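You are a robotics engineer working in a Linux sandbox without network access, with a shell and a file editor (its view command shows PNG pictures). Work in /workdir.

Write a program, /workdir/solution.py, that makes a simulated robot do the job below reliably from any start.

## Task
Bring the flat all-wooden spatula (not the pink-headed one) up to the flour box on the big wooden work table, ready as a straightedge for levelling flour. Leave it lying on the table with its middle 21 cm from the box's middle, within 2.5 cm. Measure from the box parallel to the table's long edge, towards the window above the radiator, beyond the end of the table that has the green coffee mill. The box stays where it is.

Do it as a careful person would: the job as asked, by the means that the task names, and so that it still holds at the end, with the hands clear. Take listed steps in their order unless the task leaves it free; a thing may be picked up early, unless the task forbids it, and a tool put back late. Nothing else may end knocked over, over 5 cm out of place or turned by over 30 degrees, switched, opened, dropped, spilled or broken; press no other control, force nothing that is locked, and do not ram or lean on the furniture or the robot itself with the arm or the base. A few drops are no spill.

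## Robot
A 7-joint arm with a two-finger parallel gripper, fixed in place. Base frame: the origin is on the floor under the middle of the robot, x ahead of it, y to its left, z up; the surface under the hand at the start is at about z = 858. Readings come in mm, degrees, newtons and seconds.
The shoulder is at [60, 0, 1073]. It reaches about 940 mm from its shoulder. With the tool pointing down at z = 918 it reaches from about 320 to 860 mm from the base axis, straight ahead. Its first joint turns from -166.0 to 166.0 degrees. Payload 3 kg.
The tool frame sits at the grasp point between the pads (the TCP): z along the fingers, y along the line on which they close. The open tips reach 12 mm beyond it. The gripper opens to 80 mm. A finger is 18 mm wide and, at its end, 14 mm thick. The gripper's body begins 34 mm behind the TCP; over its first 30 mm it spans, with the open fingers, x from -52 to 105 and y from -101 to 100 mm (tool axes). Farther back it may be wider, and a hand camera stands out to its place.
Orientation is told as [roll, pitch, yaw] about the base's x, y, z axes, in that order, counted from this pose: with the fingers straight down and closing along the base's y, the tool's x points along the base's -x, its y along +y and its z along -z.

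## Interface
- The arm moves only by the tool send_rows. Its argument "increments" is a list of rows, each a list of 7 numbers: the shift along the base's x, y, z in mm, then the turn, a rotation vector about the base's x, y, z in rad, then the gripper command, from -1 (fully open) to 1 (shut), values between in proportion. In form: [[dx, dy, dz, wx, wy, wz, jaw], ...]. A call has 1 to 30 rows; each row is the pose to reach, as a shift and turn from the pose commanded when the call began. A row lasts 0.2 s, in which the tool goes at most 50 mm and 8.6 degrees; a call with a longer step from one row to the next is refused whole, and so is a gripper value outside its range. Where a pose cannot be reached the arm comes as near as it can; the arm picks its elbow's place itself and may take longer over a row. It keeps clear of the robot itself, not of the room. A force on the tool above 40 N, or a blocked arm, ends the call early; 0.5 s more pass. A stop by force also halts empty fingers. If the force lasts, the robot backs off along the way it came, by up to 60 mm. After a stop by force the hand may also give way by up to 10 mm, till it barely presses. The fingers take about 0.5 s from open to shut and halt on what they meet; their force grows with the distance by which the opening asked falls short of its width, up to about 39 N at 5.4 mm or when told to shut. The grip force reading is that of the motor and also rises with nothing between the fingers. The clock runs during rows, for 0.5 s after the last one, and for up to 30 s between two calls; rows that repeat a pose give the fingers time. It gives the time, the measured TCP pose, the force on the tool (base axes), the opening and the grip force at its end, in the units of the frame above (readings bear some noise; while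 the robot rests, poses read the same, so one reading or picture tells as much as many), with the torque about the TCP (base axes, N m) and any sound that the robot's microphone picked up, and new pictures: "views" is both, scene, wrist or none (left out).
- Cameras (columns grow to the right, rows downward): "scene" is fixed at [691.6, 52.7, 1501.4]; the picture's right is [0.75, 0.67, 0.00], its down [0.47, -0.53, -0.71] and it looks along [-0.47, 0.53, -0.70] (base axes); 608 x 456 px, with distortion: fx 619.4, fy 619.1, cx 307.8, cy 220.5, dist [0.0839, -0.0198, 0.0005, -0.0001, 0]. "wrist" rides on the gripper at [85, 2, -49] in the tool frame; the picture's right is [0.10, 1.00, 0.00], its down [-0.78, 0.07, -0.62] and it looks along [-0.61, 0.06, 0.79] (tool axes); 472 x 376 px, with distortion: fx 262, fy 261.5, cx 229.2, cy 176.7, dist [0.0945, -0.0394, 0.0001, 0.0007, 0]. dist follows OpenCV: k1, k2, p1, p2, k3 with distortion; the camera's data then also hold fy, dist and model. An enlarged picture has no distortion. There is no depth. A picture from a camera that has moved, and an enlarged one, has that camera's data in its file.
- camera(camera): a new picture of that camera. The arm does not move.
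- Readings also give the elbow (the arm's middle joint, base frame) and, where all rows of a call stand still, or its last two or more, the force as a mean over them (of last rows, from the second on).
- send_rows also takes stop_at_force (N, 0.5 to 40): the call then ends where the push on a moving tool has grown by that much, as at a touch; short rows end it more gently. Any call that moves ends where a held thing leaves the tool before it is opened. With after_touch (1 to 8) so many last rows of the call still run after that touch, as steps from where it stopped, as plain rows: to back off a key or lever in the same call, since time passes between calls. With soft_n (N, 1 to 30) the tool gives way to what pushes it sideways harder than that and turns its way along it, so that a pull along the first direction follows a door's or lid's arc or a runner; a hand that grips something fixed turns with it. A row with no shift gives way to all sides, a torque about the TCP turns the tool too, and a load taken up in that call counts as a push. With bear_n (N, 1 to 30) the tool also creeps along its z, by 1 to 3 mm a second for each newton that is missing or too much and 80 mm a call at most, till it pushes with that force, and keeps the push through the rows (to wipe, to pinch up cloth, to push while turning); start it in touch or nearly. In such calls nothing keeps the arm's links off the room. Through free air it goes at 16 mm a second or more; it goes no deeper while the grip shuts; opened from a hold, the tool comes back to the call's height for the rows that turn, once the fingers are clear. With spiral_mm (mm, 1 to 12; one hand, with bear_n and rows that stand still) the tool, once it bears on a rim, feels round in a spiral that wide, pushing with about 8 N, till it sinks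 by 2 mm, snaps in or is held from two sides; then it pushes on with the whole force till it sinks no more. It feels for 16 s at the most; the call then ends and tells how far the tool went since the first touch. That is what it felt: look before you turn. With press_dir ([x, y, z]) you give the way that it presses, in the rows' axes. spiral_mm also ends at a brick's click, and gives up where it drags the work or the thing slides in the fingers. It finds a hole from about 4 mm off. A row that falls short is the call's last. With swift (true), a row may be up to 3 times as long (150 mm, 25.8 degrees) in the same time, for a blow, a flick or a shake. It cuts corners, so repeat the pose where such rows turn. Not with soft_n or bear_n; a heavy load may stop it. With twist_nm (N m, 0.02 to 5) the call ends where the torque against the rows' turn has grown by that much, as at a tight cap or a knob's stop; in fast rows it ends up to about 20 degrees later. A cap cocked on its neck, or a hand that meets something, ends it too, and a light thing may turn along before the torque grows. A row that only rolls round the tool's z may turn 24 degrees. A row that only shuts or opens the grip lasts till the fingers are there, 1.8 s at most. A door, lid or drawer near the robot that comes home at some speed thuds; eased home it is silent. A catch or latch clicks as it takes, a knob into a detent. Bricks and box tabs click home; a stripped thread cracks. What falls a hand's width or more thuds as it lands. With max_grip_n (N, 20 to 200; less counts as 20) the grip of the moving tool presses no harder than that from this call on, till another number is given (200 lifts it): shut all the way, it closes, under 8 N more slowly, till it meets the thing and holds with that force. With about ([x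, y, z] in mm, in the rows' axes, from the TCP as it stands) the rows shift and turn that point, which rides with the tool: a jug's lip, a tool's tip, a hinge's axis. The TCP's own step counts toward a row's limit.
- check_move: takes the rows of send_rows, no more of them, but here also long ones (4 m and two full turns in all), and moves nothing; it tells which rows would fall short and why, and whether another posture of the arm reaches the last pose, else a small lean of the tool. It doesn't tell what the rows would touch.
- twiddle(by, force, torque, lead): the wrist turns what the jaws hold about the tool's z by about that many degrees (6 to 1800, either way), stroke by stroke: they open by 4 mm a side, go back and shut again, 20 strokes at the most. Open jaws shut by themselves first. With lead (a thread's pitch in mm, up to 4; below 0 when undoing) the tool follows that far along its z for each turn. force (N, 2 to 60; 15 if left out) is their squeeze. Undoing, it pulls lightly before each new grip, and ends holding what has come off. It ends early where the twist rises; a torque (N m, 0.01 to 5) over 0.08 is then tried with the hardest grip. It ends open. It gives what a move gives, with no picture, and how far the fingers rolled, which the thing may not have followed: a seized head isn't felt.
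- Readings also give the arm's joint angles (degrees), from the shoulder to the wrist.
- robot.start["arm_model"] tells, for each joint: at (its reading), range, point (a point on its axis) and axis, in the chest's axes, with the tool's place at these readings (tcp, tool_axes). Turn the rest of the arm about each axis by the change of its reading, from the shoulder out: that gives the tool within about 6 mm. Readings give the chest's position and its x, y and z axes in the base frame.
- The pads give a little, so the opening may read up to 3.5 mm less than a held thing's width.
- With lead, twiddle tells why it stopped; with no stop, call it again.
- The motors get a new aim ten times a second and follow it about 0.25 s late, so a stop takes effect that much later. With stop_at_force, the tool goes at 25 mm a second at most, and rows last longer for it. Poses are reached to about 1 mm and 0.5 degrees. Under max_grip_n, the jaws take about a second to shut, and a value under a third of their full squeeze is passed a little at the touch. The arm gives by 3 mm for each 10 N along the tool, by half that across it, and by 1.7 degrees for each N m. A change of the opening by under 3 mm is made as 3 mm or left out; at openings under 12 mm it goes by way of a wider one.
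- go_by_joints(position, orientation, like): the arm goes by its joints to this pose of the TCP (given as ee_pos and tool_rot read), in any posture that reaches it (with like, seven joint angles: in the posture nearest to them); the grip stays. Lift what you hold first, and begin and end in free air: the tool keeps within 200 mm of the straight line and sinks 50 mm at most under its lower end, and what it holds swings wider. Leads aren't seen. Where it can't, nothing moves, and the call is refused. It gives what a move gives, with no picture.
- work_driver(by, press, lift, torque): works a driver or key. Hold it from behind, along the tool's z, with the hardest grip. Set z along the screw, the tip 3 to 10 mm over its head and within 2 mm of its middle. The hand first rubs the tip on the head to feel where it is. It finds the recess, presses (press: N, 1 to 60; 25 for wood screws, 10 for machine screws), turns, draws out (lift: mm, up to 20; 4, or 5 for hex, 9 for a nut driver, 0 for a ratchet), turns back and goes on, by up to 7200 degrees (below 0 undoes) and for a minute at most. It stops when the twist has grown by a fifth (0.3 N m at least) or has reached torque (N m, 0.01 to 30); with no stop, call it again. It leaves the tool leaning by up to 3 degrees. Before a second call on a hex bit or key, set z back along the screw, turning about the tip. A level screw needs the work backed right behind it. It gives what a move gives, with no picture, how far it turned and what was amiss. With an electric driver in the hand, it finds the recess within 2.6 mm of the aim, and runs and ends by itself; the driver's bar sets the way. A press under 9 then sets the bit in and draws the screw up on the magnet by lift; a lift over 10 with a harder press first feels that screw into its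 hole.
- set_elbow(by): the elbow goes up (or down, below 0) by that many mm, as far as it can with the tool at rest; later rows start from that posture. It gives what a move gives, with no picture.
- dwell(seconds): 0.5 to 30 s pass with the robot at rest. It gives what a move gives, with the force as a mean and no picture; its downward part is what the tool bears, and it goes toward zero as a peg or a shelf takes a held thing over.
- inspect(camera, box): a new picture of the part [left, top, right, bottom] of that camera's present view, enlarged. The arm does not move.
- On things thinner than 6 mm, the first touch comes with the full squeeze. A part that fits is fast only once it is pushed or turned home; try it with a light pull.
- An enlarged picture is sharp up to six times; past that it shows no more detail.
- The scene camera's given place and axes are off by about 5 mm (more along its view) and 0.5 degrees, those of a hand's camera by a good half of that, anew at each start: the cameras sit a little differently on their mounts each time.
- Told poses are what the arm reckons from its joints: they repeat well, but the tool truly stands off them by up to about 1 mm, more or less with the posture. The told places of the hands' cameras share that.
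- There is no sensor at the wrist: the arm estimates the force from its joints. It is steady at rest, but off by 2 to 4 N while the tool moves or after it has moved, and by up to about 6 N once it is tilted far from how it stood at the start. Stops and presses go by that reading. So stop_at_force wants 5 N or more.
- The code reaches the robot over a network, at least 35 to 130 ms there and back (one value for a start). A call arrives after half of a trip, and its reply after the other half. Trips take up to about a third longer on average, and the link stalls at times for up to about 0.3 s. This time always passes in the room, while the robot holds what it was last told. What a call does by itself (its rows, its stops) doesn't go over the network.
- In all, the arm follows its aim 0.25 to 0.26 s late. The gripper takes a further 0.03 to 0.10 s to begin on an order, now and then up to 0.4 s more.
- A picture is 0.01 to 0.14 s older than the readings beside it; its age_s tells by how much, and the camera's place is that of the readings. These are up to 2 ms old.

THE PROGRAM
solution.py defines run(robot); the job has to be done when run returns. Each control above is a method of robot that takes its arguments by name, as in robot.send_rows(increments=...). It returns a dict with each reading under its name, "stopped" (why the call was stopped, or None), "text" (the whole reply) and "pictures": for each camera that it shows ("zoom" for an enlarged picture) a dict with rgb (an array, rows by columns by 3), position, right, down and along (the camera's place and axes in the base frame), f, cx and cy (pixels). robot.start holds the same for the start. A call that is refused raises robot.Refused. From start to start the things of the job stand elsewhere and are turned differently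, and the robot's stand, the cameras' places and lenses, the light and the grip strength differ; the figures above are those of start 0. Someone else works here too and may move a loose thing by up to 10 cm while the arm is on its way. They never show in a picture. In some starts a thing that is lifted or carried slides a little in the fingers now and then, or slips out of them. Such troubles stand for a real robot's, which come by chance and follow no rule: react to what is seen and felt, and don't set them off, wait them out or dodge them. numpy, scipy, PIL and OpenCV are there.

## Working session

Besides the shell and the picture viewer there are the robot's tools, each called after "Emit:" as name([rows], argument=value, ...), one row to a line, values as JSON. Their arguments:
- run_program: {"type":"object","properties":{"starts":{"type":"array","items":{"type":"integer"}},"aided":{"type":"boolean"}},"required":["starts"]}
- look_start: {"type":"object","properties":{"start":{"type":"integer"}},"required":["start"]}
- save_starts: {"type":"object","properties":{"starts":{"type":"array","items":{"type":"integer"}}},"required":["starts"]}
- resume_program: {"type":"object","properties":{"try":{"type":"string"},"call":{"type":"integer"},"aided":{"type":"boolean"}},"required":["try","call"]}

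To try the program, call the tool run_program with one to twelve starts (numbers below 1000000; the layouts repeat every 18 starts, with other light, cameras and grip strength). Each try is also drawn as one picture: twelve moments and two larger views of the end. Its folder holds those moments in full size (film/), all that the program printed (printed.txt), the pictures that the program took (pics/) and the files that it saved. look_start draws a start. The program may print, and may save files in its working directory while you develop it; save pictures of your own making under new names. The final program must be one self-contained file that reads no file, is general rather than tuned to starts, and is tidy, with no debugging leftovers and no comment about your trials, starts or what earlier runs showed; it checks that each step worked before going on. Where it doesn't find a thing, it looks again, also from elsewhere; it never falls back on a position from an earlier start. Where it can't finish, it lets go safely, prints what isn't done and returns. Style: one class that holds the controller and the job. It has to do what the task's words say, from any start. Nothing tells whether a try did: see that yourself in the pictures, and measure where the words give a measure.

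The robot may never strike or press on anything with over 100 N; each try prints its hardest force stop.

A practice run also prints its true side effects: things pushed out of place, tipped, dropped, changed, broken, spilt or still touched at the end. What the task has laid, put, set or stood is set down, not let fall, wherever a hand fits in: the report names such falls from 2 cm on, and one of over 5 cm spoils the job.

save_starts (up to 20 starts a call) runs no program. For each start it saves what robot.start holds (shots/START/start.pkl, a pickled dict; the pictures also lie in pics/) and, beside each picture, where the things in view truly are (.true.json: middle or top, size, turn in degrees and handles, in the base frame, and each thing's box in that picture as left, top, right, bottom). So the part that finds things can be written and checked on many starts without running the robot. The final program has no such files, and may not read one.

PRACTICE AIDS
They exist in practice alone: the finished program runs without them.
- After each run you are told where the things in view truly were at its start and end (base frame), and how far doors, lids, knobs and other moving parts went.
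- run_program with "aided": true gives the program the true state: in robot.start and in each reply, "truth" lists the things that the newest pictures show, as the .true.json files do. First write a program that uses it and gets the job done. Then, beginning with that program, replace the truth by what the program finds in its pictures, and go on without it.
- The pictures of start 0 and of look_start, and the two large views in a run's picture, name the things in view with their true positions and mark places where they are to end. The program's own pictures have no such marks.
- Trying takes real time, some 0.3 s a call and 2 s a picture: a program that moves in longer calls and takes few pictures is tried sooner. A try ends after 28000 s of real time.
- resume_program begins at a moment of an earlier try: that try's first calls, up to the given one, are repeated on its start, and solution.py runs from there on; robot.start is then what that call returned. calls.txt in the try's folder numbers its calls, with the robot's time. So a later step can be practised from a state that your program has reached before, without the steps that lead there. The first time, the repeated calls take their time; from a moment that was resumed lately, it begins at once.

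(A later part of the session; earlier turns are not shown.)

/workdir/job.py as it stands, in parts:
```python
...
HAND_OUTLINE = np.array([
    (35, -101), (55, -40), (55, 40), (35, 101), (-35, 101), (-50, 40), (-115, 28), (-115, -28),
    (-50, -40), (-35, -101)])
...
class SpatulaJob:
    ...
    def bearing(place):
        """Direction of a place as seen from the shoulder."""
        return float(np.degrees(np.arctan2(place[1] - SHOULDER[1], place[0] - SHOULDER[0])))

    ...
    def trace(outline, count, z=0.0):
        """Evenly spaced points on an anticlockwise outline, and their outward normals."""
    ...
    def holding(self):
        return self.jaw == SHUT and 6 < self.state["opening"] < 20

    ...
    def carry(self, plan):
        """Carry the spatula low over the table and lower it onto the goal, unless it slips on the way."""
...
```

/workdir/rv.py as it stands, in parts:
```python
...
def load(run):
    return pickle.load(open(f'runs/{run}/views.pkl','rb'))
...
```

```bash
cd /workdir && cat -n job.py | sed -n '421,900p'
```

```text
   421	        return float(np.hypot(np.linalg.norm(np.cross(flange, fingers)) - WRIST_ASIDE, flange @ fingers))
   422	
   423	    def drawn_in(self, pose):
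   424	        """The pose, drawn towards the shoulder as far as needed to be in reach."""
   425	        while self.stretch(pose) > WRIST_REACH:
   426	            pose = pose - np.r_[3 * self.heading(self.bearing(pose)), 0, 0, 0]
   427	        return pose
   428	
   429	    def rows(self, poses):
   430	        back = self.tool_turn().inv()
   431	        turns = [Rotation.from_euler("yz", [pose[4], pose[3]], degrees=True) * back for pose in poses]
   432	        return [[*map(float, np.r_[pose[:3] - self.state["ee_pos"], turn.as_rotvec()]), self.jaw]
   433	                for pose, turn in zip(poses, turns)]
   434	
   435	    def in_reach(self, poses):
   436	        return "fall short" not in self.robot.check_move(increments=self.rows(poses))["text"]
   437	
   438	    def move(self, goals, step=35.0, **limits):
   439	        """Go straight from goal to goal, by at most `step` a row; returns whether the hand arrived."""
   440	        path = [self.hand_pose()]
   441	        for goal in goals:
   442	            change = goal - path[-1]
   443	            length = max(np.linalg.norm(change[:3]), 5 * np.linalg.norm(change[3:]))
   444	            path += list(np.linspace(path[-1], goal, int(length / step) + 2)[1:])
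   445	        for first in range(1, len(path), 24):
   446	            part = path[first:first + 24]
   447	            self.state = self.robot.send_rows(increments=self.rows(part), views="none", **limits)
   448	            if self.state["stopped"] or np.linalg.norm(part[-1][:3] - self.state["ee_pos"]) > 6:
   449	                return False
   450	        return True
   451	
   452	    def set_jaw(self, jaw):
   453	        if jaw != self.jaw:
   454	            self.jaw = jaw
   455	            self.state = self.robot.send_rows(increments=[[0, 0, 0, 0, 0, 0, jaw]] * 3, views="none")
   456	
   457	    def feel_down(self, pose, expected):
   458	        """Lower the hand gently till it touches; returns how far above the expected height that was."""
   459	        for _ in range(2):
   460	            self.move([self.at_height(pose, expected - 9)], step=1.5, stop_at_force=TOUCH_FORCE)
   461	            early = self.state["ee_pos"][2] - self.table_z - expected
   462	            if early < 5:
   463	                break
   464	        return early
   465	
   466	    def rise(self):
   467	        """Take the empty hand straight up, clear of everything, and open it."""
   468	        pose = self.hand_pose()
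   469	        height = pose[2] - self.table_z
   470	        if height < CLEAR_HEIGHT - 10:
   471	            levels = np.linspace(height, CLEAR_HEIGHT, int((CLEAR_HEIGHT - height) / 28) + 2)[1:]
   472	            self.move([self.drawn_in(self.at_height(pose, level)) for level in levels])
   473	            if self.state["ee_pos"][2] < self.table_z + BOX_SIZE[2] + 2 * FINGERTIP:
   474	                raise RuntimeError("the hand cannot rise clear of the table")
   475	        self.set_jaw(OPEN)
   476	
   477	    def travel(self, pose):
   478	        """Go to a pose high above the table, with the elbow upright; returns whether the hand arrived."""
   479	        self.rise()
   480	        swing = self.bearing(pose)
   481	        try:
   482	            self.state = self.robot.go_by_joints(
   483	                position=[*map(float, pose[:3])], orientation=[0.0, float(pose[4]), float((pose[3] + 180) % 360 - 180)],
   484	                like=[swing, 0.0, 0.0, 110.0, 0.0, 70.0, float(swing - pose[3])])
   485	        except self.robot.Refused:
   486	            if not self.in_reach(np.linspace(self.hand_pose(), pose, 5)[1:]):
   487	                return False
   488	        return self.move([pose])
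   489	
   490	    def look_at(self, place, height=0.0, turn=0.0):
   491	        """A wrist view of a place from above, leaning out as far as the reach makes necessary."""
   492	        yaw = self.bearing(place) + turn
   493	        for pitch in range(12, -40, -3):
   494	            back = (LOOK_HEIGHT - height) * np.tan(np.radians(29 - pitch))
   495	            camera = np.r_[place[:2] - back * self.heading(yaw), self.table_z + LOOK_HEIGHT]
   496	            tcp = camera + Rotation.from_euler("yz", [pitch, yaw], degrees=True).apply([90, 0, -50])
   497	            pose = np.r_[tcp, yaw, pitch]
   498	            roomy = back > 200 or self.apart(place, SHOULDER) < 520
   499	            if roomy and self.stretch(pose) < WRIST_REACH - 20 and self.apart(pose, SHOULDER) < 780:
   500	                break
   501	        self.travel(self.drawn_in(pose))
   502	        return self.view("wrist")
   503	
   504	    # ------------------------------------------------------------------ planning
   505	
   506	    def crowding(self, poses, body):
   507	        """Cost of a body's nearness to things at each pose, and its gaps to the box and the rest."""
   508	        points = self.placed(poses, body)
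   509	        box, rest = self.box_gap(points).min(-1), self.clutter_gap(points).min(-1)
   510	        return (np.maximum(50 - box, 0) / 10) ** 2 + (np.maximum(30 - rest, 0) / 12) ** 2, box, rest
   511	
   512	    def workable(self, pose):
   513	        wrist = pose[3] - self.bearing(pose)
   514	        return (-100 < wrist < 190 and self.apart(pose, SHOULDER) > 290
   515	                and self.stretch(pose + [0, 0, CARRY_HEIGHT, 0, 0]) < WRIST_REACH)
   516	
   517	    def grip_options(self, spatula, goal):
   518	        """Ways to take the spatula and to lay its middle on the goal, best first.
   519	
   520	        The favourite grip is near the handle's end with the camera over the hole: there the camera
   521	        can check the grip, and the blade reaches farthest. Leaning the hand adds a little reach.
   522	        """
   523	        hand = self.trace(HAND_OUTLINE, 36)[0]
   524	        options = []
   525	        for hold, way, lean in itertools.product((-85, -105, -122, -65, -35, 0, 35, 60), (1, -1), (0, 10)):
   526	            place = spatula[:2] + hold * self.heading(spatula[3])
   527	            yaw = self.unwound(place, spatula[3] + 90 * (1 - way))
   528	            pick = np.r_[place, self.table_z + FINGERTIP, yaw, -way * lean]
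   529	            pick_cost, box, rest = self.crowding(pick, hand)
   530	            if not self.workable(pick) or box < 8 or rest < -25:
   531	                continue
   532	            inland = self.depth(place) - self.clutter.edge
   533	            pick_cost += (abs(hold + 85) / 25 + (1 - way) * 2 + lean / 7 + (max(15 - inland, 0) / 8) ** 2
   534	                          + 3 * self.failed_grips.count((hold, way)))
   535	            load = way * (self.trace(SPATULA_OUTLINE, 40)[0] - [hold, 0, 0])
   536	            for turn in range(-180, 181, 6):
   537	                put = pick + [0, 0, 0, turn, 0]
   538	                put[:2] = goal + hold * self.heading(spatula[3] + turn)
   539	                if self.workable(put):
   540	                    cost, box, rest = self.crowding(put, np.r_[hand, load])
   541	                    if box > 10 and rest > -10:
   542	                        cost += pick_cost + abs(turn) / 90 + max(self.stretch(put) - 670, 0) / 30
   543	                        options.append(SimpleNamespace(cost=cost, grip=(hold, way), pick=pick, put=put,
   544	                                                       middle=-way * hold, body=np.r_[hand, load]))
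   545	        return sorted(options, key=lambda option: option.cost)
   546	
   547	    def way_round(self, plan):
   548	        """The best pose to pass on the way from pick to put, or None if every way is blocked."""
   549	        middle = (plan.pick + plan.put) / 2
   550	        spread = range(-240, 241, 40)
   551	        turns = np.linspace(-0.5, 0.5, 3) * (plan.put[3] - plan.pick[3])
   552	        vias = [middle + [x, y, 0, turn, 0] for x, y, turn in itertools.product(spread, spread, turns)]
   553	        vias = np.array([plan.pick] + [via for via in vias if self.workable(via)])
   554	        paths = np.concatenate([np.linspace(plan.pick, vias, 24), np.linspace(vias, plan.put, 24)])
   555	        cost, box, rest = self.crowding(paths, plan.body)
   556	        depth = self.depth(self.placed(paths, [(plan.middle, 0, 0)]))[..., 0]
   557	        over_table = max(self.clutter.edge + 70, min(depth[0, 0], depth[-1, 0]) - 70)
   558	        cost += (np.maximum(over_table - depth, 0) / 15) ** 2
   559	        length = np.linalg.norm(np.diff(paths[..., :4], axis=0) * [1, 1, 1, 2], axis=-1).sum(0)
   560	        free = (box.min(0) > min(10, box[0, 0] - 3)) & (rest.min(0) > min(0, rest[0, 0], rest[-1, 0]) - 6)
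   561	        total = np.where(free, cost.mean(0) + cost.max(0) + length / 200, np.inf)
   562	        return vias[np.argmin(total)] if free.any() else None
   563	
   564	    def plan(self, spatula, goal):
   565	        """Choose grip and route, and bring the hand over the grip.
   566	
   567	        If no grip reaches the goal, the spatula goes to a place short of it to be gripped anew.
   568	        """
   569	        lift = np.array([0, 0, CARRY_HEIGHT, 0, 0])
   570	        for short in (0, 70, 140, 210):
   571	            tried = []
   572	            for plan in self.grip_options(spatula, goal - short * self.heading(self.bearing(goal))):
   573	                if tried.count(plan.grip) >= 3:
   574	                    continue
   575	                tried.append(plan.grip)
   576	                plan.via = self.way_round(plan)
   577	                if plan.via is not None and self.travel(self.drawn_in(self.at_height(plan.pick, CLEAR_HEIGHT))):
   578	                    if self.in_reach([plan.pick, plan.via + lift, plan.put + lift, plan.put]):
   579	                        return plan
   580	        return None
   581	
   582	    # ------------------------------------------------------------------ the job's steps
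   583	
   584	    def look_along(self, side, swing, height, field):
   585	        """Look beyond one end of the table; returns the view and how much a radiator shows there."""
   586	        place = 480 * self.heading(self.across + swing * side)
   587	        self.travel(np.r_[place, self.table_z + height, self.across + 70 * side, -38])
   588	        view, yaw = self.view("wrist"), self.across + 90 * side
   589	        aim = self.project(view, view.position + np.r_[1000 * self.heading(yaw - 5 * side), -0.56 * height])
   590	        half = field * view.focal * [1, 0.8]
   591	        aim = np.clip(aim, half, view.rgb.shape[1::-1] - half)
   592	        zoom = self.robot.inspect(camera="wrist", box=[*map(int, np.r_[aim - half, aim + half])])
   593	        return view, self.ribbing(self.lens(zoom["pictures"]["zoom"]), yaw)
   594	
   595	    def survey(self):
   596	        """Find how the table runs and which end has the radiator; returns the views taken."""
   597	        views = [self.view(camera, self.robot.start) for camera in ("scene", "wrist")]
   598	        self.across = self.plank_direction(views) - 90
   599	        if self.depth(self.on_plane(views[0], views[0].centre, self.table_z)[0]) < 0:
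   600	            self.across -= np.copysign(180, self.across)
   601	        ribs = {-1: 0.0, 1: 0.0}
   602	        for swing, height, field, margin in ((0, 340, 0.42, 0.35), (25, 420, 0.3, 0.25), (12, 380, 0.24, 0.12)):
   603	            for side in ribs:
   604	                view, ribbing = self.look_along(side, swing, height, field)
   605	                views.append(view)
   606	                ribs[side] = max(ribs[side], ribbing)
   607	            if abs(ribs[1] - ribs[-1]) > margin:
   608	                self.window_side = max(ribs, key=ribs.get)
   609	                return views
   610	        raise RuntimeError("the radiator under the window was not found at either end of the table")
   611	
   612	    def sightings(self, find, hints, height, turn):
   613	        """Look at hinted places and all over the table, likeliest first; yields what shows from near by.
   614	
   615	        A hint is a (score, place).
   616	        """
   617	        queue = [(score, place, 0) for score, place in hints]
   618	        queue += [(score, distance * self.heading(self.across + swing), extra)
   619	                  for score, distance, extra in ((0.58, 720, 0), (0.5, 520, -20), (0.45, 900, 20))
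   620	                  for swing in (15, 45, -15, -45)]
   621	        visited = []
   622	        while queue and len(visited) < 24:
   623	            queue.sort(key=lambda entry: -entry[0])
   624	            score, place, extra = queue.pop(0)
   625	            ahead = self.depth(place) > 150 and 280 < self.apart(place, SHOULDER) < 1180
   626	            if score < 0.4 or not ahead or any(self.apart(place, p) < 60 and extra == e for p, e in visited):
   627	                continue
   628	            visited.append((place, extra))
   629	            view = self.look_at(place, height, turn + extra)
   630	            for score, pose in find(view):
   631	                if self.apart(pose, place) > 130:
   632	                    queue.append((score, pose, 0))
   633	                elif score > 0.45:
   634	                    yield score, pose, view
   635	                    queue += [(score - 0.05, pose, other) for other in (25, -20)]
   636	
   637	    def locate_box(self, hints):
   638	        """The box's pose, fitted to views from two sides, and these views."""
   639	        height = BOX_SIZE[2] / 2
   640	        for _, pose, view in self.sightings(self.find_box, hints, height, -22):
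   641	            views = [view, self.look_at(pose, height, self.hand_pose()[3] - self.bearing(pose) + 35)]
   642	            guesses = [pose] + [other for _, other in self.find_box(views[1])]
   643	            score, pose = max((self.climb(lambda p: sum(self.box_score(v, p) for v in views) / 2, guess, (4, 4, 3, 3))
   644	                               for guess in guesses), key=lambda fit: fit[0])
   645	            if score > 0.6 and abs(pose[2] - self.table_z) < 22:
   646	                return pose, views
   647	        raise RuntimeError("the flour box was not found")
   648	
   649	    def locate_spatula(self, hints):
   650	        hints = hints + self.find_spatula(self.view("scene"))
   651	        for score, pose, view in self.sightings(self.find_spatula, hints, 0.0, -10):
   652	            if score > 0.6:
   653	                return pose, view
   654	        raise RuntimeError("the wooden spatula was not found")
   655	
   656	    def goal(self):
   657	        return self.box[:2] + DISTANCE * self.heading(self.across + 90 * self.window_side)
   658	
   659	    def measure(self, box_hints, spatula_hints):
   660	        """Look at the box, at the goal and at the spatula afresh; returns the spatula's pose."""
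   661	        first_time = self.box is None
   662	        self.box, views = self.locate_box(box_hints)
   663	        views.append(self.look_at(self.goal(), turn=10))
   664	        if first_time:
   665	            self.table_z = float(self.box[2])
   666	            self.across += (self.plank_direction(views) - self.across) % 180 - 90
   667	        fits = self.find_spatula(views[-1])
   668	        if fits and fits[0][0] > 0.6 and self.apart(fits[0][1], self.goal()) < 100:
   669	            spatula = fits[0][1]
   670	        else:
   671	            spatula, view = self.locate_spatula(fits + spatula_hints)
   672	            views += [view, self.look_at(spatula, turn=next(self.other_sides))]
   673	        self.map_clutter(views, spatula)
   674	        return spatula
   675	
   676	    def holding(self):
   677	        return self.jaw == SHUT and 6 < self.state["opening"] < 20
   678	
   679	    def check_grip(self, plan, height):
   680	        """See how the spatula sits in the fingers and adapt the put pose; returns whether it showed."""
   681	        hand = self.hand_pose()
   682	        ahead = self.heading(hand[3])
   683	        yaw = hand[3] + 90 * (1 - plan.grip[1])
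   684	        seen = self.spatula_nearby(np.r_[hand[:2] + plan.middle * ahead, self.table_z + height, yaw])
   685	        if seen is not None:
   686	            slid = (seen[:2] - hand[:2]) @ ahead - plan.middle
   687	            plan.middle += slid
   688	            plan.put[:2] -= slid * self.heading(plan.put[3])
   689	            plan.put = self.drawn_in(plan.put)
   690	        return seen is not None
   691	
   692	    def pick_up(self, plan, spatula):
   693	        """Straddle the handle, feel for the table and grip; returns whether the spatula is held.
   694	
   695	        The hand gives up if the handle no longer shows between its fingers, unless it gave up at
   696	        this very place before and the view from above then proved the spatula to be there.
   697	        """
   698	        proven = any(self.apart(spatula, place) < 10 for place in self.missed_at)
   699	        self.set_jaw(AJAR)
   700	        if self.move([self.drawn_in(self.at_height(plan.pick, h)) for h in np.linspace(235, 80, 6)]):
   701	            hover = self.at_height(plan.pick, 38)
   702	            arrived = any(self.move([hover], step=4, stop_at_force=TOUCH_FORCE) for _ in range(2))
   703	            present = proven or self.spatula_nearby(spatula) is not None
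   704	            if arrived and present:
   705	                touch = FINGERTIP + 0.14 * abs(plan.pick[4])
   706	                early = self.feel_down(plan.pick, touch)
   707	                surface = early if self.state["stopped"] else 0.0
   708	                self.move([self.at_height(plan.pick, surface + touch + 1.5)])
   709	                present = proven or self.spatula_nearby(self.at_height(spatula, surface)) is not None
   710	                if present:
   711	                    self.set_jaw(SHUT)
   712	                if self.holding():
   713	                    self.table_z += surface
   714	                    plan.pick[2] = plan.via[2] = plan.put[2] = self.state["ee_pos"][2]
   715	                    present = self.check_grip(plan, 0.0) or proven
   716	                    if present:
   717	                        return True
   718	            if not present:
   719	                self.missed_at.append(spatula)
   720	                return False
   721	        self.failed_grips.append(plan.grip)
   722	        return False
   723	
   724	    def carry(self, plan):
   725	        """Carry the spatula low over the table and lower it onto the goal, unless it slips on the way."""
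   726	        lift = np.array([0, 0, CARRY_HEIGHT, 0, 0])
   727	        if not (self.move([plan.pick + lift], step=6) and self.holding()):
   728	            return
   729	        if not (self.move([plan.via + lift, plan.put + lift], step=16) and self.holding()):
   730	            return
   731	        self.check_grip(plan, CARRY_HEIGHT)
   732	        if not (self.move([plan.put + lift], step=8) and self.holding()):
   733	            return
   734	        if self.feel_down(plan.put, plan.put[2] - self.table_z) > 8 and self.holding():
   735	            # Something is in the way underneath: go back to where the table was free.
   736	            self.failed_grips.append(plan.grip)
   737	            self.move([plan.put + lift, plan.via + lift, plan.pick + lift], step=16)
   738	
   739	    def let_go(self):
   740	        """Set down whatever is held, release it and take the hand clear."""
   741	        if self.jaw == SHUT and self.state["opening"] > 2:
   742	            if self.state["ee_pos"][2] > self.table_z + FINGERTIP + 6:
   743	                self.feel_down(self.hand_pose(), FINGERTIP + 2)
   744	            self.set_jaw(AJAR)
   745	            self.move([self.hand_pose() + [0, 0, 20, 0, 0]], step=8)
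   746	        self.rise()
   747	
   748	    def work(self):
   749	        views = self.survey()
   750	        spatula = self.measure([fit for view in views for fit in self.find_box(view)],
   751	                               [fit for view in views[:2] for fit in self.find_spatula(view)])
   752	        for _ in range(ATTEMPTS):
   753	            if self.apart(spatula, self.goal()) < CLOSE_ENOUGH:
   754	                break
   755	            plan, left_at = self.plan(spatula, self.goal()), spatula
   756	            if plan and self.pick_up(plan, spatula) and not self.box_has_moved():
   757	                self.carry(plan)
   758	                left_at = self.placed(self.hand_pose(), [(plan.middle, 0, 0)])[0]
   759	            self.let_go()
   760	            spatula = self.measure([(1.0, self.box)], [(0.7, left_at)])
   761	        miss = self.apart(spatula, self.goal())
   762	        if miss > TOLERANCE:
   763	            raise RuntimeError(f"the spatula still lies {miss:.0f} mm from its place by the flour box")
   764	        print(f"Done: the spatula lies {miss:.0f} mm from its place by the flour box.")
   765	
   766	    def run(self):
   767	        try:
   768	            self.work()
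   769	        except (RuntimeError, self.robot.Refused) as problem:
   770	            print(f"Not done: {problem}.")
   771	            try:
   772	                self.let_go()
   773	            except (RuntimeError, self.robot.Refused) as stuck:
   774	                print(f"The hand is not clear: {stuck}.")
   775	
   776	
   777	def run(robot):
   778	    SpatulaJob(robot).run()
```

```bash
cd /workdir && cat tail.py && cat stage.py && cat t11.py && cat tr.sh && ls; ls tries 2>/dev/null | tail -20
```

```text
import pickle, time
class Dbg(SpatulaJob):
    pass
def run(robot):
    out=open('trace.txt','w'); views=[]
    def short(x):
        if isinstance(x,np.ndarray): return np.round(x,1).tolist() if x.size<8 else '..'
        if isinstance(x,(float,np.floating)): return round(float(x),2)
        if isinstance(x,(list,tuple)): return [short(k) for k in x[:5 if x and isinstance(x[0],SimpleNamespace) else 3]]
        if isinstance(x,SimpleNamespace): return {k:short(v) for k,v in vars(x).items()} if hasattr(x,'pick') else f'v{getattr(x,"n","")}'
        return x if isinstance(x,(int,str,bool,type(None))) else '.'
    def wrap(name):
        f=getattr(SpatulaJob,name)
        def g(self,*a,**k):
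            t=time.process_time(); r=f(self,*a,**k)
            if name=='view':
                r.n=len(views); views.append((a[0],{k:v for k,v in vars(r).items() if k not in('light','pale','green','tone')},{k:v for k,v in self.state.items() if k!='pictures'},self.table_z,self.across,self.box))
            if name=='map_clutter': cv2.imwrite(f'clutter{len(views)}.png',(self.clutter.gap<0).astype(np.uint8)*255); r2=self.clutter.edge
            extra=f"{short(self.hand_pose())} q{np.round(self.state['joint angles']).astype(int).tolist()} o{self.state['opening']} {(self.state['stopped'] or '')[:60]}" if name in('move','set_jaw') else (r2 if name=='map_clutter' else (short([self.box,self.table_z,self.across]) if name=='measure' else (short(last[0]) if name in('spatula_nearby','locate_box') else '')))
            print(self.state['time_s'],name,short(a) if name not in('move',) else '','->',short(r),extra,f'[{time.process_time()-t:.1f}]',file=out,flush=True)
            return r
        setattr(Dbg,name,g)
    last=[None]
    def climb(*a,**k): last[0]=SpatulaJob.climb(*a,**k); return last[0]
    Dbg.climb=staticmethod(climb)
    for n in 'view ribbing plank_direction map_clutter find_box find_spatula spatula_nearby box_has_moved move set_jaw feel_down look_at locate_box plan measure check_grip pick_up carry'.split(): wrap(n)
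    class R:
        def __getattr__(s,n):
            f=getattr(robot,n)
            if n not in('go_by_joints','check_move'): return f
            def g(**k):
                try: r=f(**k)
                except robot.Refused as e: print('REFUSED',n,short(k.get('position')),short(k.get('orientation')),e,file=out); raise
                if n=='check_move' and 'fall' in r['text']: print('CHECK',r['text'],file=out)
                return r
            return g
    try: Dbg(R()).run()
    finally: pickle.dump(views,open('views.pkl','wb'))


_run = run
CASES = {(497,128):(563,63,88),(297,311):(290,225,86),(417,380):(502,415,92),(516,469):(480,400,-60),(508,645):(560,720,89),(273,486):(250,450,62),(418,185):(487,125,91)}
def run(robot):
    T={t['name']:t for t in robot.start['truth']}
    c=T['wooden spatula']['centre'];x,y,yaw=CASES[min(CASES,key=lambda k:np.hypot(k[0]-c[0],k[1]-c[1]))]
    class Stage(SpatulaJob):
        def grip_options(self,sp,goal):
            out=[]
            for hold,way in itertools.product((0,35,-35,-85,60),(1,-1)):
                place=sp[:2]+hold*self.heading(sp[3]);pick=np.r_[place,self.table_z+FINGERTIP,self.unwound(place,sp[3]+90*(1-way)),0]
                put=pick+[0,0,0,(yaw-sp[3]+180)%360-180,0];put[:2]=goal+hold*self.heading(yaw)
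                body=np.r_[self.trace(HAND_OUTLINE,36)[0],way*(self.trace(SPATULA_OUTLINE,40)[0]-[hold,0,0])]
                if self.workable(pick) and self.workable(put): out.append(SimpleNamespace(cost=self.crowding(pick,body)[0]+self.crowding(put,body)[0]+1-way,grip=(hold,way),pick=pick,put=put,middle=-way*hold,body=body))
            return sorted(out,key=lambda o:o.cost)
    s=Stage(robot);views=s.survey();sp=s.measure([f for v in views for f in s.find_box(v)],[])
    for _ in range(4):
        plan=s.plan(sp,np.array([x,y],float));ok=s.pick_up(plan,sp)
        if ok: s.carry(plan);ok=s.holding()
        s.let_go()
        if ok: break
        sp=s.measure([(1,s.box)],[])
    print('staged at',s.state['time_s'])
    class P:
        start=robot.send_rows(increments=[[0,0,0,0,0,0,-1]],views='both')
        def __getattr__(self,n): return getattr(robot,n)
    _run(P())
from rv import *
import sys,glob,re,time,collections
from multiprocessing import Pool
def setup(f):
    V=load(f[5:]);T=open(f+'/trace.txt').read()
    ns=[int(x) for x in re.findall(r"v(\d+)",re.search(r"map_clutter (.*) ->",T)[1])]
    m=re.search(r"measure .* -> (\[.*?\]) (\[\[.*\]) \[",T);sp=np.array(eval(m[1]));box,tz,ac=eval(m[2])
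    last=int(re.findall(r"-> v(\d+)",T[:m.start()])[-1]);ns=sorted(set(ns+[last]))
    views=[rebuild(V[n])[1] for n in ns];p=rebuild(V[ns[0]])[0];p.box=np.array(box);p.table_z=tz;p.across=ac;p.window_side=-1
    p.map_clutter(views,sp);p.travel=p.in_reach=lambda x:True
    return p,sp
def one(f):
    p,sp=setup(f);rng=np.random.default_rng(1);o=f[5:];C=collections.Counter();tm=0
    for k in range(40):
        s=sp+np.r_[rng.uniform(50,100)*p.heading(rng.uniform(0,360)),0,rng.uniform(-15,15)+(180 if k>=32 else 0)]
        P=p.placed(s,p.trace(SPATULA_OUTLINE,60)[0])
        if p.box_gap(P).min()<5 or p.clutter_gap(P).min()<5 or p.depth(P).min()<p.clutter.edge-10: continue
        t=time.time();pl=p.plan(s,p.goal());tm=max(tm,time.time()-t)
        if pl is None: o+=f'\n   NONE {np.round(s-sp).tolist()}';continue
        C[pl.grip]+=1
        path=np.r_[np.linspace(pl.pick,pl.via,40),np.linspace(pl.via,pl.put,40)];c,b,r=p.crowding(path,pl.body)
        short=p.apart(p.placed(pl.put,[(pl.middle,0,0)])[0],p.goal())
        if b.min()<20 or r.min()<8 or short>5: o+=f'\n   d{np.round(s-sp).astype(int).tolist()} {pl.grip} lean{pl.pick[4]:.0f} cost{pl.cost:.0f} box{b.min():.0f} rest{r.min():.0f}({r[0]:.0f},{r[-1]:.0f}) short{short:.0f} turn{pl.put[3]-pl.pick[3]:.0f}'
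    return o+f'\n   t{tm:.1f} {dict(C)}'
if __name__=='__main__':
    with Pool(2) as P: print('\n'.join(P.map(one,sorted(glob.glob('runs/010*'))+[f'runs/009_start{k}' for k in (3,4,5,6,10,13,15)])))
#!/bin/bash
# brief trace
for r in "$@"; do echo "== $r"; grep -v "set_jaw \[-\| view \| look_at\| move  -> True\|find_box\|plank_dir\|ribbing\|map_clutter\|find_spatula" runs/$r/trace.txt | sed -E "s/ (measure|locate_box|check_grip|pick_up|carry|feel_down) \[.*\] -> / \1 -> /; s/'body': '..', //; s/'//g" | cut -c1-${W:-230}; done
boxset.pkl
cm.py
collect.py
dev.py
job.py
job_v0.py
job_v1.py
job_v2.py
mont.py
per.py
pics
runs
rv.py
shots
solution.py
stage.py
start0
t1.py
t10.py
t11.py
t2.py
t3.py
t4.py
t5.py
t6.py
t7.py
t8.py
t9.py
tab.py
tail.py
tr.sh
```

```bash
cd /workdir && python3 - <<'E'
import json,glob
seen={}
for f in glob.glob('shots/*/pics/*.true.json'):
    d=json.load(open(f))
    d=d if isinstance(d,list) else d.get('things',d)
    for t in d:
        seen.setdefault(t['name'],t.get('size'))
for k,v in seen.items(): print(k,v)
E
./tr.sh 012_start45 | tail -40; ls runs | tail -12
```

```text
wooden spatula [297.0, 57.0, 11.0]
timer dial None
wind-up timer [84.0, 84.0, 40.0]
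stewed apple bowl [170.0, 170.0, 52.0]
stewed apple piece [40.0, 30.0, 24.0]
work table [1940.0, 600.0]
silicone spatula [266.0, 54.0, 13.0]
cheese cube [32.0, 32.0, 22.0]
flour box [90.0, 70.0, 180.0]
saucer [160.0, 160.0, 23.0]
cheese dish [144.0, 144.0, 51.0]
bean measure [112.0, 64.0, 75.0]
walnut [38.0, 31.0, 30.0]
orange half [74.0, 74.0, 37.0]
food mill crank None
walnut bowl [170.0, 170.0, 47.0]
== 012_start45
126.9 locate_box -> [[608.0, 571.0, 860.0, 83.0], [v5, v6]] [0.17, [691.0, 988.0, 842.0, 225.8]] [1.2]
137.9 measure -> [484.7, 125.7, 860.0, 91.2] [[608.0, 571.0, 860.0, 83.0], 860.0, -6.5] [4.2]
142.4 plan [[484.7, 125.7, 860.0, 91.2], [584.2, 362.3]] -> {cost: 17.26, grip: [0, 1], pick: [484.7, 125.7, 872.5, 91.2, 0.0], put: [584.2, 362.3, 872.5, 121.2, 0.0], middle: 0, via: [414.5, 484.0, 872.5, 121.2, 0.0]}  [1.7]
148.3 move  -> False [485.6, 126.3, 915.7, 91.1, -0.1] q[18, -2, -1, 148, 0, 34, -74] o48.0 stopped in row 9: the force on the tool changed by as much a [0.0]
149.4 move  -> False [484.9, 126.4, 916.2, 91.1, 0.0] q[18, -2, -1, 148, 0, 35, -75] o48.0 stopped in row 3: the force on the tool changed by as much a [0.0]
149.4 spatula_nearby [[484.7, 125.7, 860.0, 91.2]] -> [490.2, 123.8, 860.0, 91.2] [0.97, [490.2, 123.8, 860.0, 91.2]] [0.0]
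149.4 pick_up -> False  [0.0]
160.1 locate_box -> [[608.0, 571.0, 859.2, 83.0], [v12, v13]] [0.23, [1078.0, 525.0, 859.2, 186.8]] [0.8]
170.8 measure -> [485.6, 125.6, 860.0, 91.4] [[608.0, 571.0, 859.2, 83.0], 860.0, -6.5] [3.4]
174.0 plan [[485.6, 125.6, 860.0, 91.4], [584.2, 362.3]] -> {cost: 11.94, grip: [-35, 1], pick: [486.5, 90.6, 872.5, 91.4, 0.0], put: [605.5, 334.5, 872.5, 127.4, 0.0], middle: 35, via: [386.0, 372.6, 872.5, 109.4, 0.0]}  [0.6]
179.8 move  -> False [487.3, 90.9, 915.8, 91.6, -0.2] q[13, -4, -1, 149, 0, 34, -80] o48.0 stopped in row 8: the force on the tool changed by as much a [0.0]
180.8 move  -> False [487.2, 90.8, 916.2, 91.6, -0.2] q[13, -3, -1, 149, 0, 35, -80] o47.8 stopped in row 2: the force on the tool changed by as much a [0.0]
180.8 spatula_nearby [[485.6, 125.6, 860.0, 91.4]] -> [490.1, 124.7, 860.0, 91.4] [0.98, [490.1, 124.7, 860.0, 91.4]] [0.0]
180.8 pick_up -> False  [0.0]
191.6 locate_box -> [[608.0, 570.0, 860.0, 83.8], [v19, v20]] [0.14, [657.0, 929.0, 859.5, 52.0]] [0.9]
202.2 measure -> [485.1, 125.9, 860.0, 91.2] [[608.0, 570.0, 860.0, 83.8], 860.0, -6.5] [3.5]
207.5 plan [[485.1, 125.9, 860.0, 91.2], [584.2, 361.3]] -> {cost: 12.11, grip: [-85, 1], pick: [486.9, 41.0, 872.5, 91.2, 0.0], put: [628.3, 288.6, 872.5, 121.2, 0.0], middle: 85, via: [437.6, 324.8, 872.5, 106.2, 0.0]}  [0.4]
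213.7 spatula_nearby [[485.1, 125.9, 860.0, 91.2]] -> [490.1, 126.1, 860.0, 91.2] [0.98, [490.1, 126.1, 860.0, 91.2]] [0.1]
218.1 move  -> False [487.0, 41.0, 876.3, 91.3, 0.4] q[7, 2, -2, 151, -1, 27, -85] o48.0 stopped in row 18: the force on the tool changed by as much  [0.0]
218.1 feel_down -> 3.8  [0.0]
218.9 spatula_nearby [[485.1, 125.9, 863.8, 91.2]] -> [489.1, 125.1, 863.8, 92.2] [0.95, [489.1, 125.1, 863.8, 92.2]] [0.1]
220.6 set_jaw [1.0] -> None [486.7, 41.2, 878.1, 91.3, -0.2] q[7, 1, -2, 151, 1, 28, -86] o11.5  [0.0]
220.6 spatula_nearby [[484.8, 126.2, 863.8, 91.3]] -> [484.8, 125.7, 863.8, 92.3] [1.0, [484.8, 125.7, 863.8, 92.3]] [0.1]
220.6 check_grip -> True  [0.1]
220.6 pick_up -> True  [0.2]
220.6 box_has_moved [] -> False  [0.4]
230.0 spatula_nearby [[584.3, 361.6, 885.8, 121.1]] -> [584.5, 361.6, 885.8, 121.6] [0.99, [584.5, 361.6, 885.8, 121.6]] [0.1]
230.0 check_grip -> True  [0.1]
235.3 move  -> False [628.5, 288.5, 877.1, 121.1, 0.0] q[16, 30, 12, 107, -9, 44, -89] o11.5 stopped in row 19: the force on the tool changed by as much  [0.0]
235.3 feel_down -> -1.0  [0.0]
235.3 carry -> None  [0.1]
249.2 locate_box -> [[608.0, 571.0, 860.0, 83.0], [v30, v31]] [0.17, [680.0, 995.0, 880.0, 227.2]] [0.9]
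252.5 measure -> [581.7, 358.5, 863.8, 120.9] [[608.0, 571.0, 860.0, 83.0], 863.8, -6.5] [1.8]
010_start53
011_start2
011_start3
011_start38
011_start52
012_start3
012_start37
012_start45
012_start48
012_start5
012_start53
012_start6
```

```bash
cd /workdir && cp job.py job_v3.py && time python3 t11.py > /tmp/before.txt; grep -c NONE /tmp/before.txt; grep -c ' d\[' /tmp/before.txt; cat /tmp/before.txt | cut -c1-170 | head -90
```

```text
2
27
010_start36
   t0.4 {(-85, 1): 32, (-85, -1): 3}
010_start37
   d[72, -23, 0, -11] (-35, 1) lean0 cost18 box53 rest-18(-18,114) short0 turn-30
   d[66, -65, 0, -1] (0, 1) lean0 cost25 box48 rest-25(-25,120) short0 turn36
   d[64, 3, 0, 4] (-85, 1) lean0 cost14 box58 rest-14(-14,110) short0 turn36
   d[44, -74, 0, -7] (0, 1) lean0 cost8 box57 rest5(5,127) short0 turn-36
   d[69, -60, 0, 5] (-35, 1) lean0 cost18 box59 rest-18(-18,110) short0 turn36
   d[85, 35, 0, 10] (60, 1) lean0 cost21 box52 rest-16(-16,81) short0 turn66
   t1.4 {(-35, 1): 6, (-85, 1): 13, (60, 1): 4, (0, 1): 5, (35, 1): 3, (-65, 1): 1, (-105, 1): 1, (-85, -1): 7}
010_start38
   t0.8 {(-65, 1): 4, (-85, 1): 33, (-35, 1): 3}
010_start43
   t0.7 {(-85, 1): 39, (-35, 1): 1}
010_start45
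   d[72, -23, 0, -11] (60, 1) lean0 cost11 box49 rest5(5,126) short0 turn-66
   d[24, -52, 0, 5] (-105, 1) lean0 cost5 box49 rest-7(7,50) short0 turn30
   d[66, -65, 0, -1] (-85, 1) lean0 cost12 box57 rest-11(-11,65) short0 turn-42
   d[44, -74, 0, -7] (-85, 1) lean0 cost5 box56 rest5(5,65) short0 turn-36
   d[69, -60, 0, 5] (-65, 1) lean0 cost15 box45 rest-21(-15,80) short0 turn30
   t0.5 {(60, 1): 2, (-85, 1): 16, (-105, 1): 3, (0, 1): 3, (-65, 1): 4, (35, 1): 1, (-35, 1): 2, (-85, -1): 8}
010_start47
   t0.5 {(-85, 1): 14, (-35, 1): 7, (-65, 1): 4, (60, 1): 2, (-85, -1): 8}
010_start48
   d[1, -51, 0, 1] (-65, 1) lean0 cost1 box78 rest82(165,117) short70 turn-18
   d[16, -65, 0, -6] (-65, 1) lean0 cost1 box79 rest76(159,117) short70 turn-12
   d[-15, -97, 0, 1] (0, 1) lean-10 cost6 box72 rest74(175,76) short70 turn-6
   d[-51, -9, 0, -1] (-65, 1) lean0 cost1 box80 rest92(215,112) short70 turn-18
   d[-34, -41, 0, 11] (-35, 1) lean0 cost3 box73 rest64(190,103) short70 turn-18
   d[-39, -47, 0, 9] (-35, 1) lean0 cost3 box74 rest67(195,103) short70 turn-18
   d[-24, -45, 0, 13] (-65, 1) lean0 cost1 box79 rest92(176,117) short70 turn-30
   d[7, -62, 0, -9] (-65, 1) lean0 cost1 box81 rest83(169,112) short70 turn-12
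   t0.3 {(-105, 1): 18, (-65, 1): 5, (0, 1): 1, (-35, 1): 2, (-85, 1): 1, (-105, -1): 4}
010_start50
   t0.3 {(35, 1): 2, (-85, 1): 14, (-35, 1): 4, (0, 1): 4, (-65, 1): 5, (60, 1): 1, (-85, -1): 8}
010_start52
   t1.0 {(-85, 1): 28, (0, 1): 4, (35, 1): 6, (60, 1): 1, (-35, 1): 1}
010_start53
   d[-67, -58, 0, 13] (-85, 1) lean0 cost1 box43 rest5(5,183) short0 turn-54
   NONE [4.0, 100.0, 0.0, 173.0]
   NONE [59.0, 61.0, 0.0, 176.0]
   t0.3 {(-85, 1): 21, (-122, 1): 5, (-105, 1): 6, (35, -1): 2, (-35, -1): 2, (60, -1): 2}
009_start3
   d[85, 35, 0, 10] (-85, 1) lean0 cost0 box14 rest70(70,98) short0 turn30
   t0.5 {(-85, 1): 32, (-85, -1): 5, (0, -1): 2, (-35, -1): 1}
009_start4
   t0.5 {(-85, 1): 17, (-122, 1): 3, (-85, -1): 4, (0, -1): 1, (60, -1): 1}
009_start5
   d[32, 83, 0, 9] (-85, 1) lean0 cost1 box15 rest90(95,95) short0 turn30
   d[69, -60, 0, 5] (0, 1) lean0 cost4 box54 rest7(10,153) short0 turn36
   t0.7 {(-65, 1): 4, (-85, 1): 20, (-35, 1): 2, (0, 1): 2, (-85, -1): 5, (0, -1): 1, (-35, -1): 1}
009_start6
   t0.4 {(-85, 1): 21, (-65, 1): 1, (-85, -1): 2}
009_start10
   d[34, 54, 0, 14] (-85, 1) lean0 cost0 box52 rest7(7,189) short0 turn6
   t0.3 {(-85, 1): 18, (-85, -1): 4, (35, -1): 1, (-65, -1): 1}
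009_start13
   t0.5 {(-85, 1): 25, (-35, 1): 2, (-65, 1): 1, (-122, 1): 1, (0, 1): 2, (35, 1): 1, (-85, -1): 7, (-105, -1): 1}
009_start15
   d[-37, 90, 0, -2] (-85, 1) lean0 cost0 box53 rest5(10,32) short0 turn36
   d[52, 29, 0, 11] (-85, 1) lean0 cost0 box50 rest7(7,32) short0 turn24
   d[-41, 41, 0, -5] (-85, 1) lean0 cost0 box52 rest5(5,29) short0 turn42
   t0.3 {(-85, 1): 15, (-65, 1): 1, (-85, -1): 3, (-35, -1): 1, (0, -1): 1}
real	1m37.345s
user	2m48.109s
sys	0m7.092s
```

```bash
cd /workdir && python3 - <<'E'
s=open('job.py').read()
s=s.replace("""        hand = self.trace(HAND_OUTLINE, 36)[0]
""","""        hand = np.vstack([self.trace(HAND_OUTLINE * size, int(36 * size))[0] for size in (1.0, 0.7, 0.4)])
""")
s=s.replace("box < 8 or rest < -25","box < 8 or rest < -20")
open('job.py','w').write(s)
E
python3 t11.py > /tmp/after.txt; diff /tmp/before.txt /tmp/after.txt | cut -c1-170
```

```text
2c2
<    t0.4 {(-85, 1): 32, (-85, -1): 3}
---
>    t0.6 {(-85, 1): 32, (-85, -1): 3}
5c5
<    d[66, -65, 0, -1] (0, 1) lean0 cost25 box48 rest-25(-25,120) short0 turn36
---
>    d[66, -65, 0, -1] (0, -1) lean0 cost25 box59 rest-20(-20,110) short0 turn42
10c10
<    t1.4 {(-35, 1): 6, (-85, 1): 13, (60, 1): 4, (0, 1): 5, (35, 1): 3, (-65, 1): 1, (-105, 1): 1, (-85, -1): 7}
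---
>    t0.5 {(-35, 1): 6, (-85, 1): 13, (60, 1): 4, (0, 1): 4, (35, 1): 3, (0, -1): 1, (-65, 1): 1, (-105, 1): 1, (-85, -1): 7}
12c12
<    t0.8 {(-65, 1): 4, (-85, 1): 33, (-35, 1): 3}
---
>    t0.6 {(-65, 1): 4, (-85, 1): 33, (-35, 1): 3}
14c14
<    t0.7 {(-85, 1): 39, (-35, 1): 1}
---
>    t0.6 {(-85, 1): 39, (-35, 1): 1}
20,21c20,21
<    d[69, -60, 0, 5] (-65, 1) lean0 cost15 box45 rest-21(-15,80) short0 turn30
<    t0.5 {(60, 1): 2, (-85, 1): 16, (-105, 1): 3, (0, 1): 3, (-65, 1): 4, (35, 1): 1, (-35, 1): 2, (-85, -1): 8}
---
>    d[69, -60, 0, 5] (-35, 1) lean0 cost16 box48 rest-21(-14,100) short0 turn30
>    t0.7 {(60, 1): 2, (-85, 1): 16, (-105, 1): 3, (0, 1): 3, (-65, 1): 3, (35, 1): 1, (-35, 1): 3, (-85, -1): 8}
23c23
<    t0.5 {(-85, 1): 14, (-35, 1): 7, (-65, 1): 4, (60, 1): 2, (-85, -1): 8}
---
>    t0.6 {(-85, 1): 14, (-35, 1): 7, (-65, 1): 4, (60, 1): 2, (-85, -1): 8}
33c33
<    t0.3 {(-105, 1): 18, (-65, 1): 5, (0, 1): 1, (-35, 1): 2, (-85, 1): 1, (-105, -1): 4}
---
>    t0.4 {(-105, 1): 18, (-65, 1): 5, (0, 1): 1, (-35, 1): 2, (-85, 1): 1, (-105, -1): 4}
35c35
<    t0.3 {(35, 1): 2, (-85, 1): 14, (-35, 1): 4, (0, 1): 4, (-65, 1): 5, (60, 1): 1, (-85, -1): 8}
---
>    t0.8 {(35, 1): 2, (-85, 1): 14, (-35, 1): 4, (0, 1): 4, (-65, 1): 5, (60, 1): 1, (-85, -1): 8}
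45c45
<    t0.5 {(-85, 1): 32, (-85, -1): 5, (0, -1): 2, (-35, -1): 1}
---
>    t0.6 {(-85, 1): 32, (-85, -1): 5, (0, -1): 2, (-35, -1): 1}
51c51
<    t0.7 {(-65, 1): 4, (-85, 1): 20, (-35, 1): 2, (0, 1): 2, (-85, -1): 5, (0, -1): 1, (-35, -1): 1}
---
>    t0.5 {(-65, 1): 4, (-85, 1): 20, (-35, 1): 2, (0, 1): 2, (-85, -1): 5, (0, -1): 1, (-35, -1): 1}
53c53
<    t0.4 {(-85, 1): 21, (-65, 1): 1, (-85, -1): 2}
---
>    t0.7 {(-85, 1): 21, (-65, 1): 1, (-85, -1): 2}
56c56
<    t0.3 {(-85, 1): 18, (-85, -1): 4, (35, -1): 1, (-65, -1): 1}
---
>    t0.5 {(-85, 1): 18, (-85, -1): 4, (35, -1): 1, (-65, -1): 1}
58c58
<    t0.5 {(-85, 1): 25, (-35, 1): 2, (-65, 1): 1, (-122, 1): 1, (0, 1): 2, (35, 1): 1, (-85, -1): 7, (-105, -1): 1}
---
>    t0.6 {(-85, 1): 25, (-35, 1): 2, (-65, 1): 1, (-122, 1): 1, (0, 1): 2, (35, 1): 1, (-85, -1): 7, (-105, -1): 1}
63c63
<    t0.3 {(-85, 1): 15, (-65, 1): 1, (-85, -1): 3, (-35, -1): 1, (0, -1): 1}
---
>    t0.8 {(-85, 1): 15, (-65, 1): 1, (-85, -1): 3, (-35, -1): 1, (0, -1): 1}
```

```bash
cd /workdir && python3 - <<'E'
s=open('job.py').read()
s=s.replace("""                self.carry(plan)
                left_at""","""                self.carry(plan)
                if not self.holding():
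                    print("The spatula slipped out of the fingers; looking for it again.")
                left_at""")
s=s.replace("""        swing = self.bearing(pose)
        try:
            self.state = self.robot.go_by_joints(
                position=[*map(float, pose[:3])], orientation=[0.0, float(pose[4]), float((pose[3] + 180) % 360 - 180)],
""","""        swing, yaw = self.bearing(pose), float((pose[3] + 180) % 360 - 180)
        try:
            self.state = self.robot.go_by_joints(
                position=[*map(float, pose[:3])], orientation=[0.0, float(pose[4]), yaw],
""")
open('job.py','w').write(s)
E
awk '{ if (length($0)>115) print FILENAME": "FNR": "length($0) }' job.py; python3 -m pyflakes job.py; cat job.py tail.py stage.py > solution.py
```

```text
job.py: 643: 118
python3.13: No module named pyflakes
```

Emit:
run_program(starts=[45,37], aided=true)

```text
start 45: the program ran to its end; ended at 181 s after 131 calls; force stops 0; side effects: none; picture: runs/013_start45/film.png
truly, at the start (base frame, mm): wooden spatula middle [418.0, 185.0, 869.0], turned 86.0 degrees; work table top [852.0, 446.0, 864.0], turned 84.0 degrees; timer dial middle [552.0, 107.0, 914.0], turned to 0.0 degrees (shut 0.0, open 330.0); wind-up timer middle [552.0, 107.0, 884.0], turned -148.0 degrees; cheese cube middle [608.0, -31.0, 883.0], turned 131.0 degrees; cheese cube middle [581.0, -55.0, 883.0], turned 131.0 degrees; cheese cube middle [633.0, -58.0, 883.0], turned 131.0 degrees; cheese cube middle [605.0, -83.0, 883.0], turned 131.0 degrees; saucer middle [607.0, -57.0, 875.0], turned -3.0 degrees; stewed apple piece middle [378.0, -241.0, 879.0], turned 137.0 degrees; stewed apple bowl middle [357.0, -239.0, 890.0], turned 137.0 degrees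; stewed apple piece middle [338.0, -220.0, 879.0], turned 137.0 degrees; stewed apple piece middle [347.0, -259.0, 878.0], turned 143.0 degrees; cheese dish middle [895.0, -84.0, 889.0], turned 89.0 degrees
truly, at the end (base frame, mm): wooden spatula middle [581.0, 366.0, 870.0], turned 122.0 degrees; work table top [852.0, 446.0, 864.0], turned 84.0 degrees; timer dial middle [552.0, 107.0, 914.0], turned to 0.0 degrees (shut 0.0, open 330.0); wind-up timer middle [552.0, 107.0, 884.0], turned -148.0 degrees; flour box middle [606.0, 575.0, 954.0], turned 84.0 degrees
truly, parts that move: timer dial turns from 0 (shut) to 330 (open) degrees: 0 at the start, 0 to 0 on the way, 0 at the end; food mill crank turns from 0 (shut) to 360 (open) degrees: -0 at the start, -0 to -0 on the way, -0 at the end; mill paddle turns from 0 (shut) to 360 (open) degrees: -0 at the start, -0 to -0 on the way, -0 at the end; grater pusher turns from 0 (shut) to 80 (open) degrees: 80 at the start, 80 to 80 on the way, 80 at the end
staged at 61.3
Done: the spatula lies 5 mm from its place by the flour box.

start 37: the program ran to its end; ended at 213 s after 150 calls; force stops 0; side effects: none; picture: runs/013_start37/film.png
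truly, at the start (base frame, mm): wooden spatula middle [497.0, 128.0, 861.0], turned 89.0 degrees; work table top [842.0, 497.0, 856.0], turned 88.0 degrees; flour box middle [573.0, 714.0, 946.0], turned 88.0 degrees; silicone spatula middle [335.0, 731.0, 862.0], turned 91.0 degrees
truly, at the end (base frame, mm): wooden spatula middle [563.0, 507.0, 861.0], turned 124.0 degrees; work table top [842.0, 497.0, 856.0], turned 88.0 degrees; flour box middle [573.0, 714.0, 946.0], turned 88.0 degrees; timer dial middle [641.0, 127.0, 906.0], turned to 0.0 degrees (shut 0.0, open 330.0); wind-up timer middle [641.0, 127.0, 876.0], turned -149.0 degrees
truly, parts that move: timer dial turns from 0 (shut) to 330 (open) degrees: 0 at the start, 0 to 0 on the way, 0 at the end
staged at 66.6
Done: the spatula lies 2 mm from its place by the flour box.
```

```bash
cd /workdir && W=170 ./tr.sh 013_start45 013_start37 | grep -E "==|plan|move|pick_up|carry"; sed -n 636,650p job.py
```

```text
== 013_start45
102.0 plan [[485.4, 126.8, 860.0, 91.5], [584.2, 362.3]] -> {cost: 16.91, grip: [-35, 1], pick: [486.3, 91.8, 872.5, 91.5, 0.0], put: [602.5, 332.5, 872.5, 121.5, 0.0], m
107.7 move  -> False [486.7, 91.6, 916.0, 91.5, 0.1] q[13, -3, -1, 149, 0, 34, -79] o48.0 stopped in row 8: the force on the tool changed by as much a [0.0]
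108.8 move  -> False [486.8, 91.6, 916.0, 91.5, 0.1] q[13, -3, -1, 149, 0, 34, -79] o48.0 stopped in row 2: the force on the tool changed by as much a [0.0]
108.8 pick_up -> False  [0.0]
134.3 plan [[485.4, 127.1, 860.0, 91.4], [584.2, 361.3]] -> {cost: 14.4, grip: [-85, 1], pick: [487.4, 42.1, 872.5, 91.4, 0.0], put: [628.4, 288.8, 872.5, 121.4, 0.0], mi
144.9 move  -> False [488.1, 42.2, 876.2, 91.3, -0.1] q[7, 2, -1, 151, 0, 27, -86] o48.0 stopped in row 18: the force on the tool changed by as much  [0.0]
147.6 pick_up -> True  [0.2]
147.6 box_has_moved [] -> False  [0.4]
163.5 move  -> False [628.1, 289.5, 877.5, 121.8, 0.1] q[13, 30, 15, 108, -11, 43, -88] o11.5 stopped in row 18: the force on the tool changed by as much  [0.0]
163.5 carry -> None  [0.1]
== 013_start37
101.5 plan [[561.0, 63.9, 852.2, 88.4], [565.8, 503.2]] -> None  [0.0]
124.2 plan [[561.2, 63.6, 852.2, 88.2], [565.8, 503.2]] -> {cost: 21.2, grip: [0, 1], pick: [561.2, 63.6, 864.8, 88.2, 0.0], put: [565.8, 503.2, 864.8, 124.2, 0.0], middl
135.0 move  -> False [561.6, 63.8, 868.1, 88.3, 0.1] q[10, 13, -2, 136, 1, 31, -82] o47.6 stopped in row 19: the force on the tool changed by as much  [0.0]
137.3 pick_up -> True  [0.1]
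137.3 box_has_moved [] -> False  [0.5]
152.9 move  -> False [566.8, 501.7, 869.9, 124.3, -0.1] q[34, 43, 14, 87, -12, 51, -73] o10.8 stopped in row 19: the force on the tool changed by as much  [0.0]
152.9 carry -> None  [0.0]
174.0 plan [[536.5, 541.4, 855.6, 124.4], [565.8, 503.2]] -> {cost: 0.03, grip: [-85, 1], pick: [584.5, 471.2, 868.1, 124.4, 0.0], put: [613.8, 433.0, 868.1, 124.4, 0.0],
185.0 move  -> False [585.2, 471.4, 867.9, 124.3, 0.1] q[41, 41, 2, 89, -2, 50, -82] o48.0 stopped in row 21: the force on the tool changed by as much  [0.0]
187.3 pick_up -> True  [0.2]
187.3 box_has_moved [] -> False  [0.4]
196.2 move  -> False [613.2, 433.9, 868.7, 124.4, -0.1] q[36, 41, 2, 89, -2, 51, -85] o11.2 stopped in row 19: the force on the tool changed by as much  [0.0]
196.2 carry -> None  [0.1]

    def locate_box(self, hints):
        """The box's pose, fitted to views from two sides, and these views."""
        height = BOX_SIZE[2] / 2
        for _, pose, view in self.sightings(self.find_box, hints, height, -22):
            views = [view, self.look_at(pose, height, self.hand_pose()[3] - self.bearing(pose) + 35)]
            guesses = [pose] + [other for _, other in self.find_box(views[1])]
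            score, pose = max((self.climb(lambda p: sum(self.box_score(v, p) for v in views) / 2, guess, (4, 4, 3, 3))
                               for guess in guesses), key=lambda fit: fit[0])
            if score > 0.6 and abs(pose[2] - self.table_z) < 22:
                return pose, views
        raise RuntimeError("the flour box was not found")

    def locate_spatula(self, hints):
        hints = hints + self.find_spatula(self.view("scene"))
```

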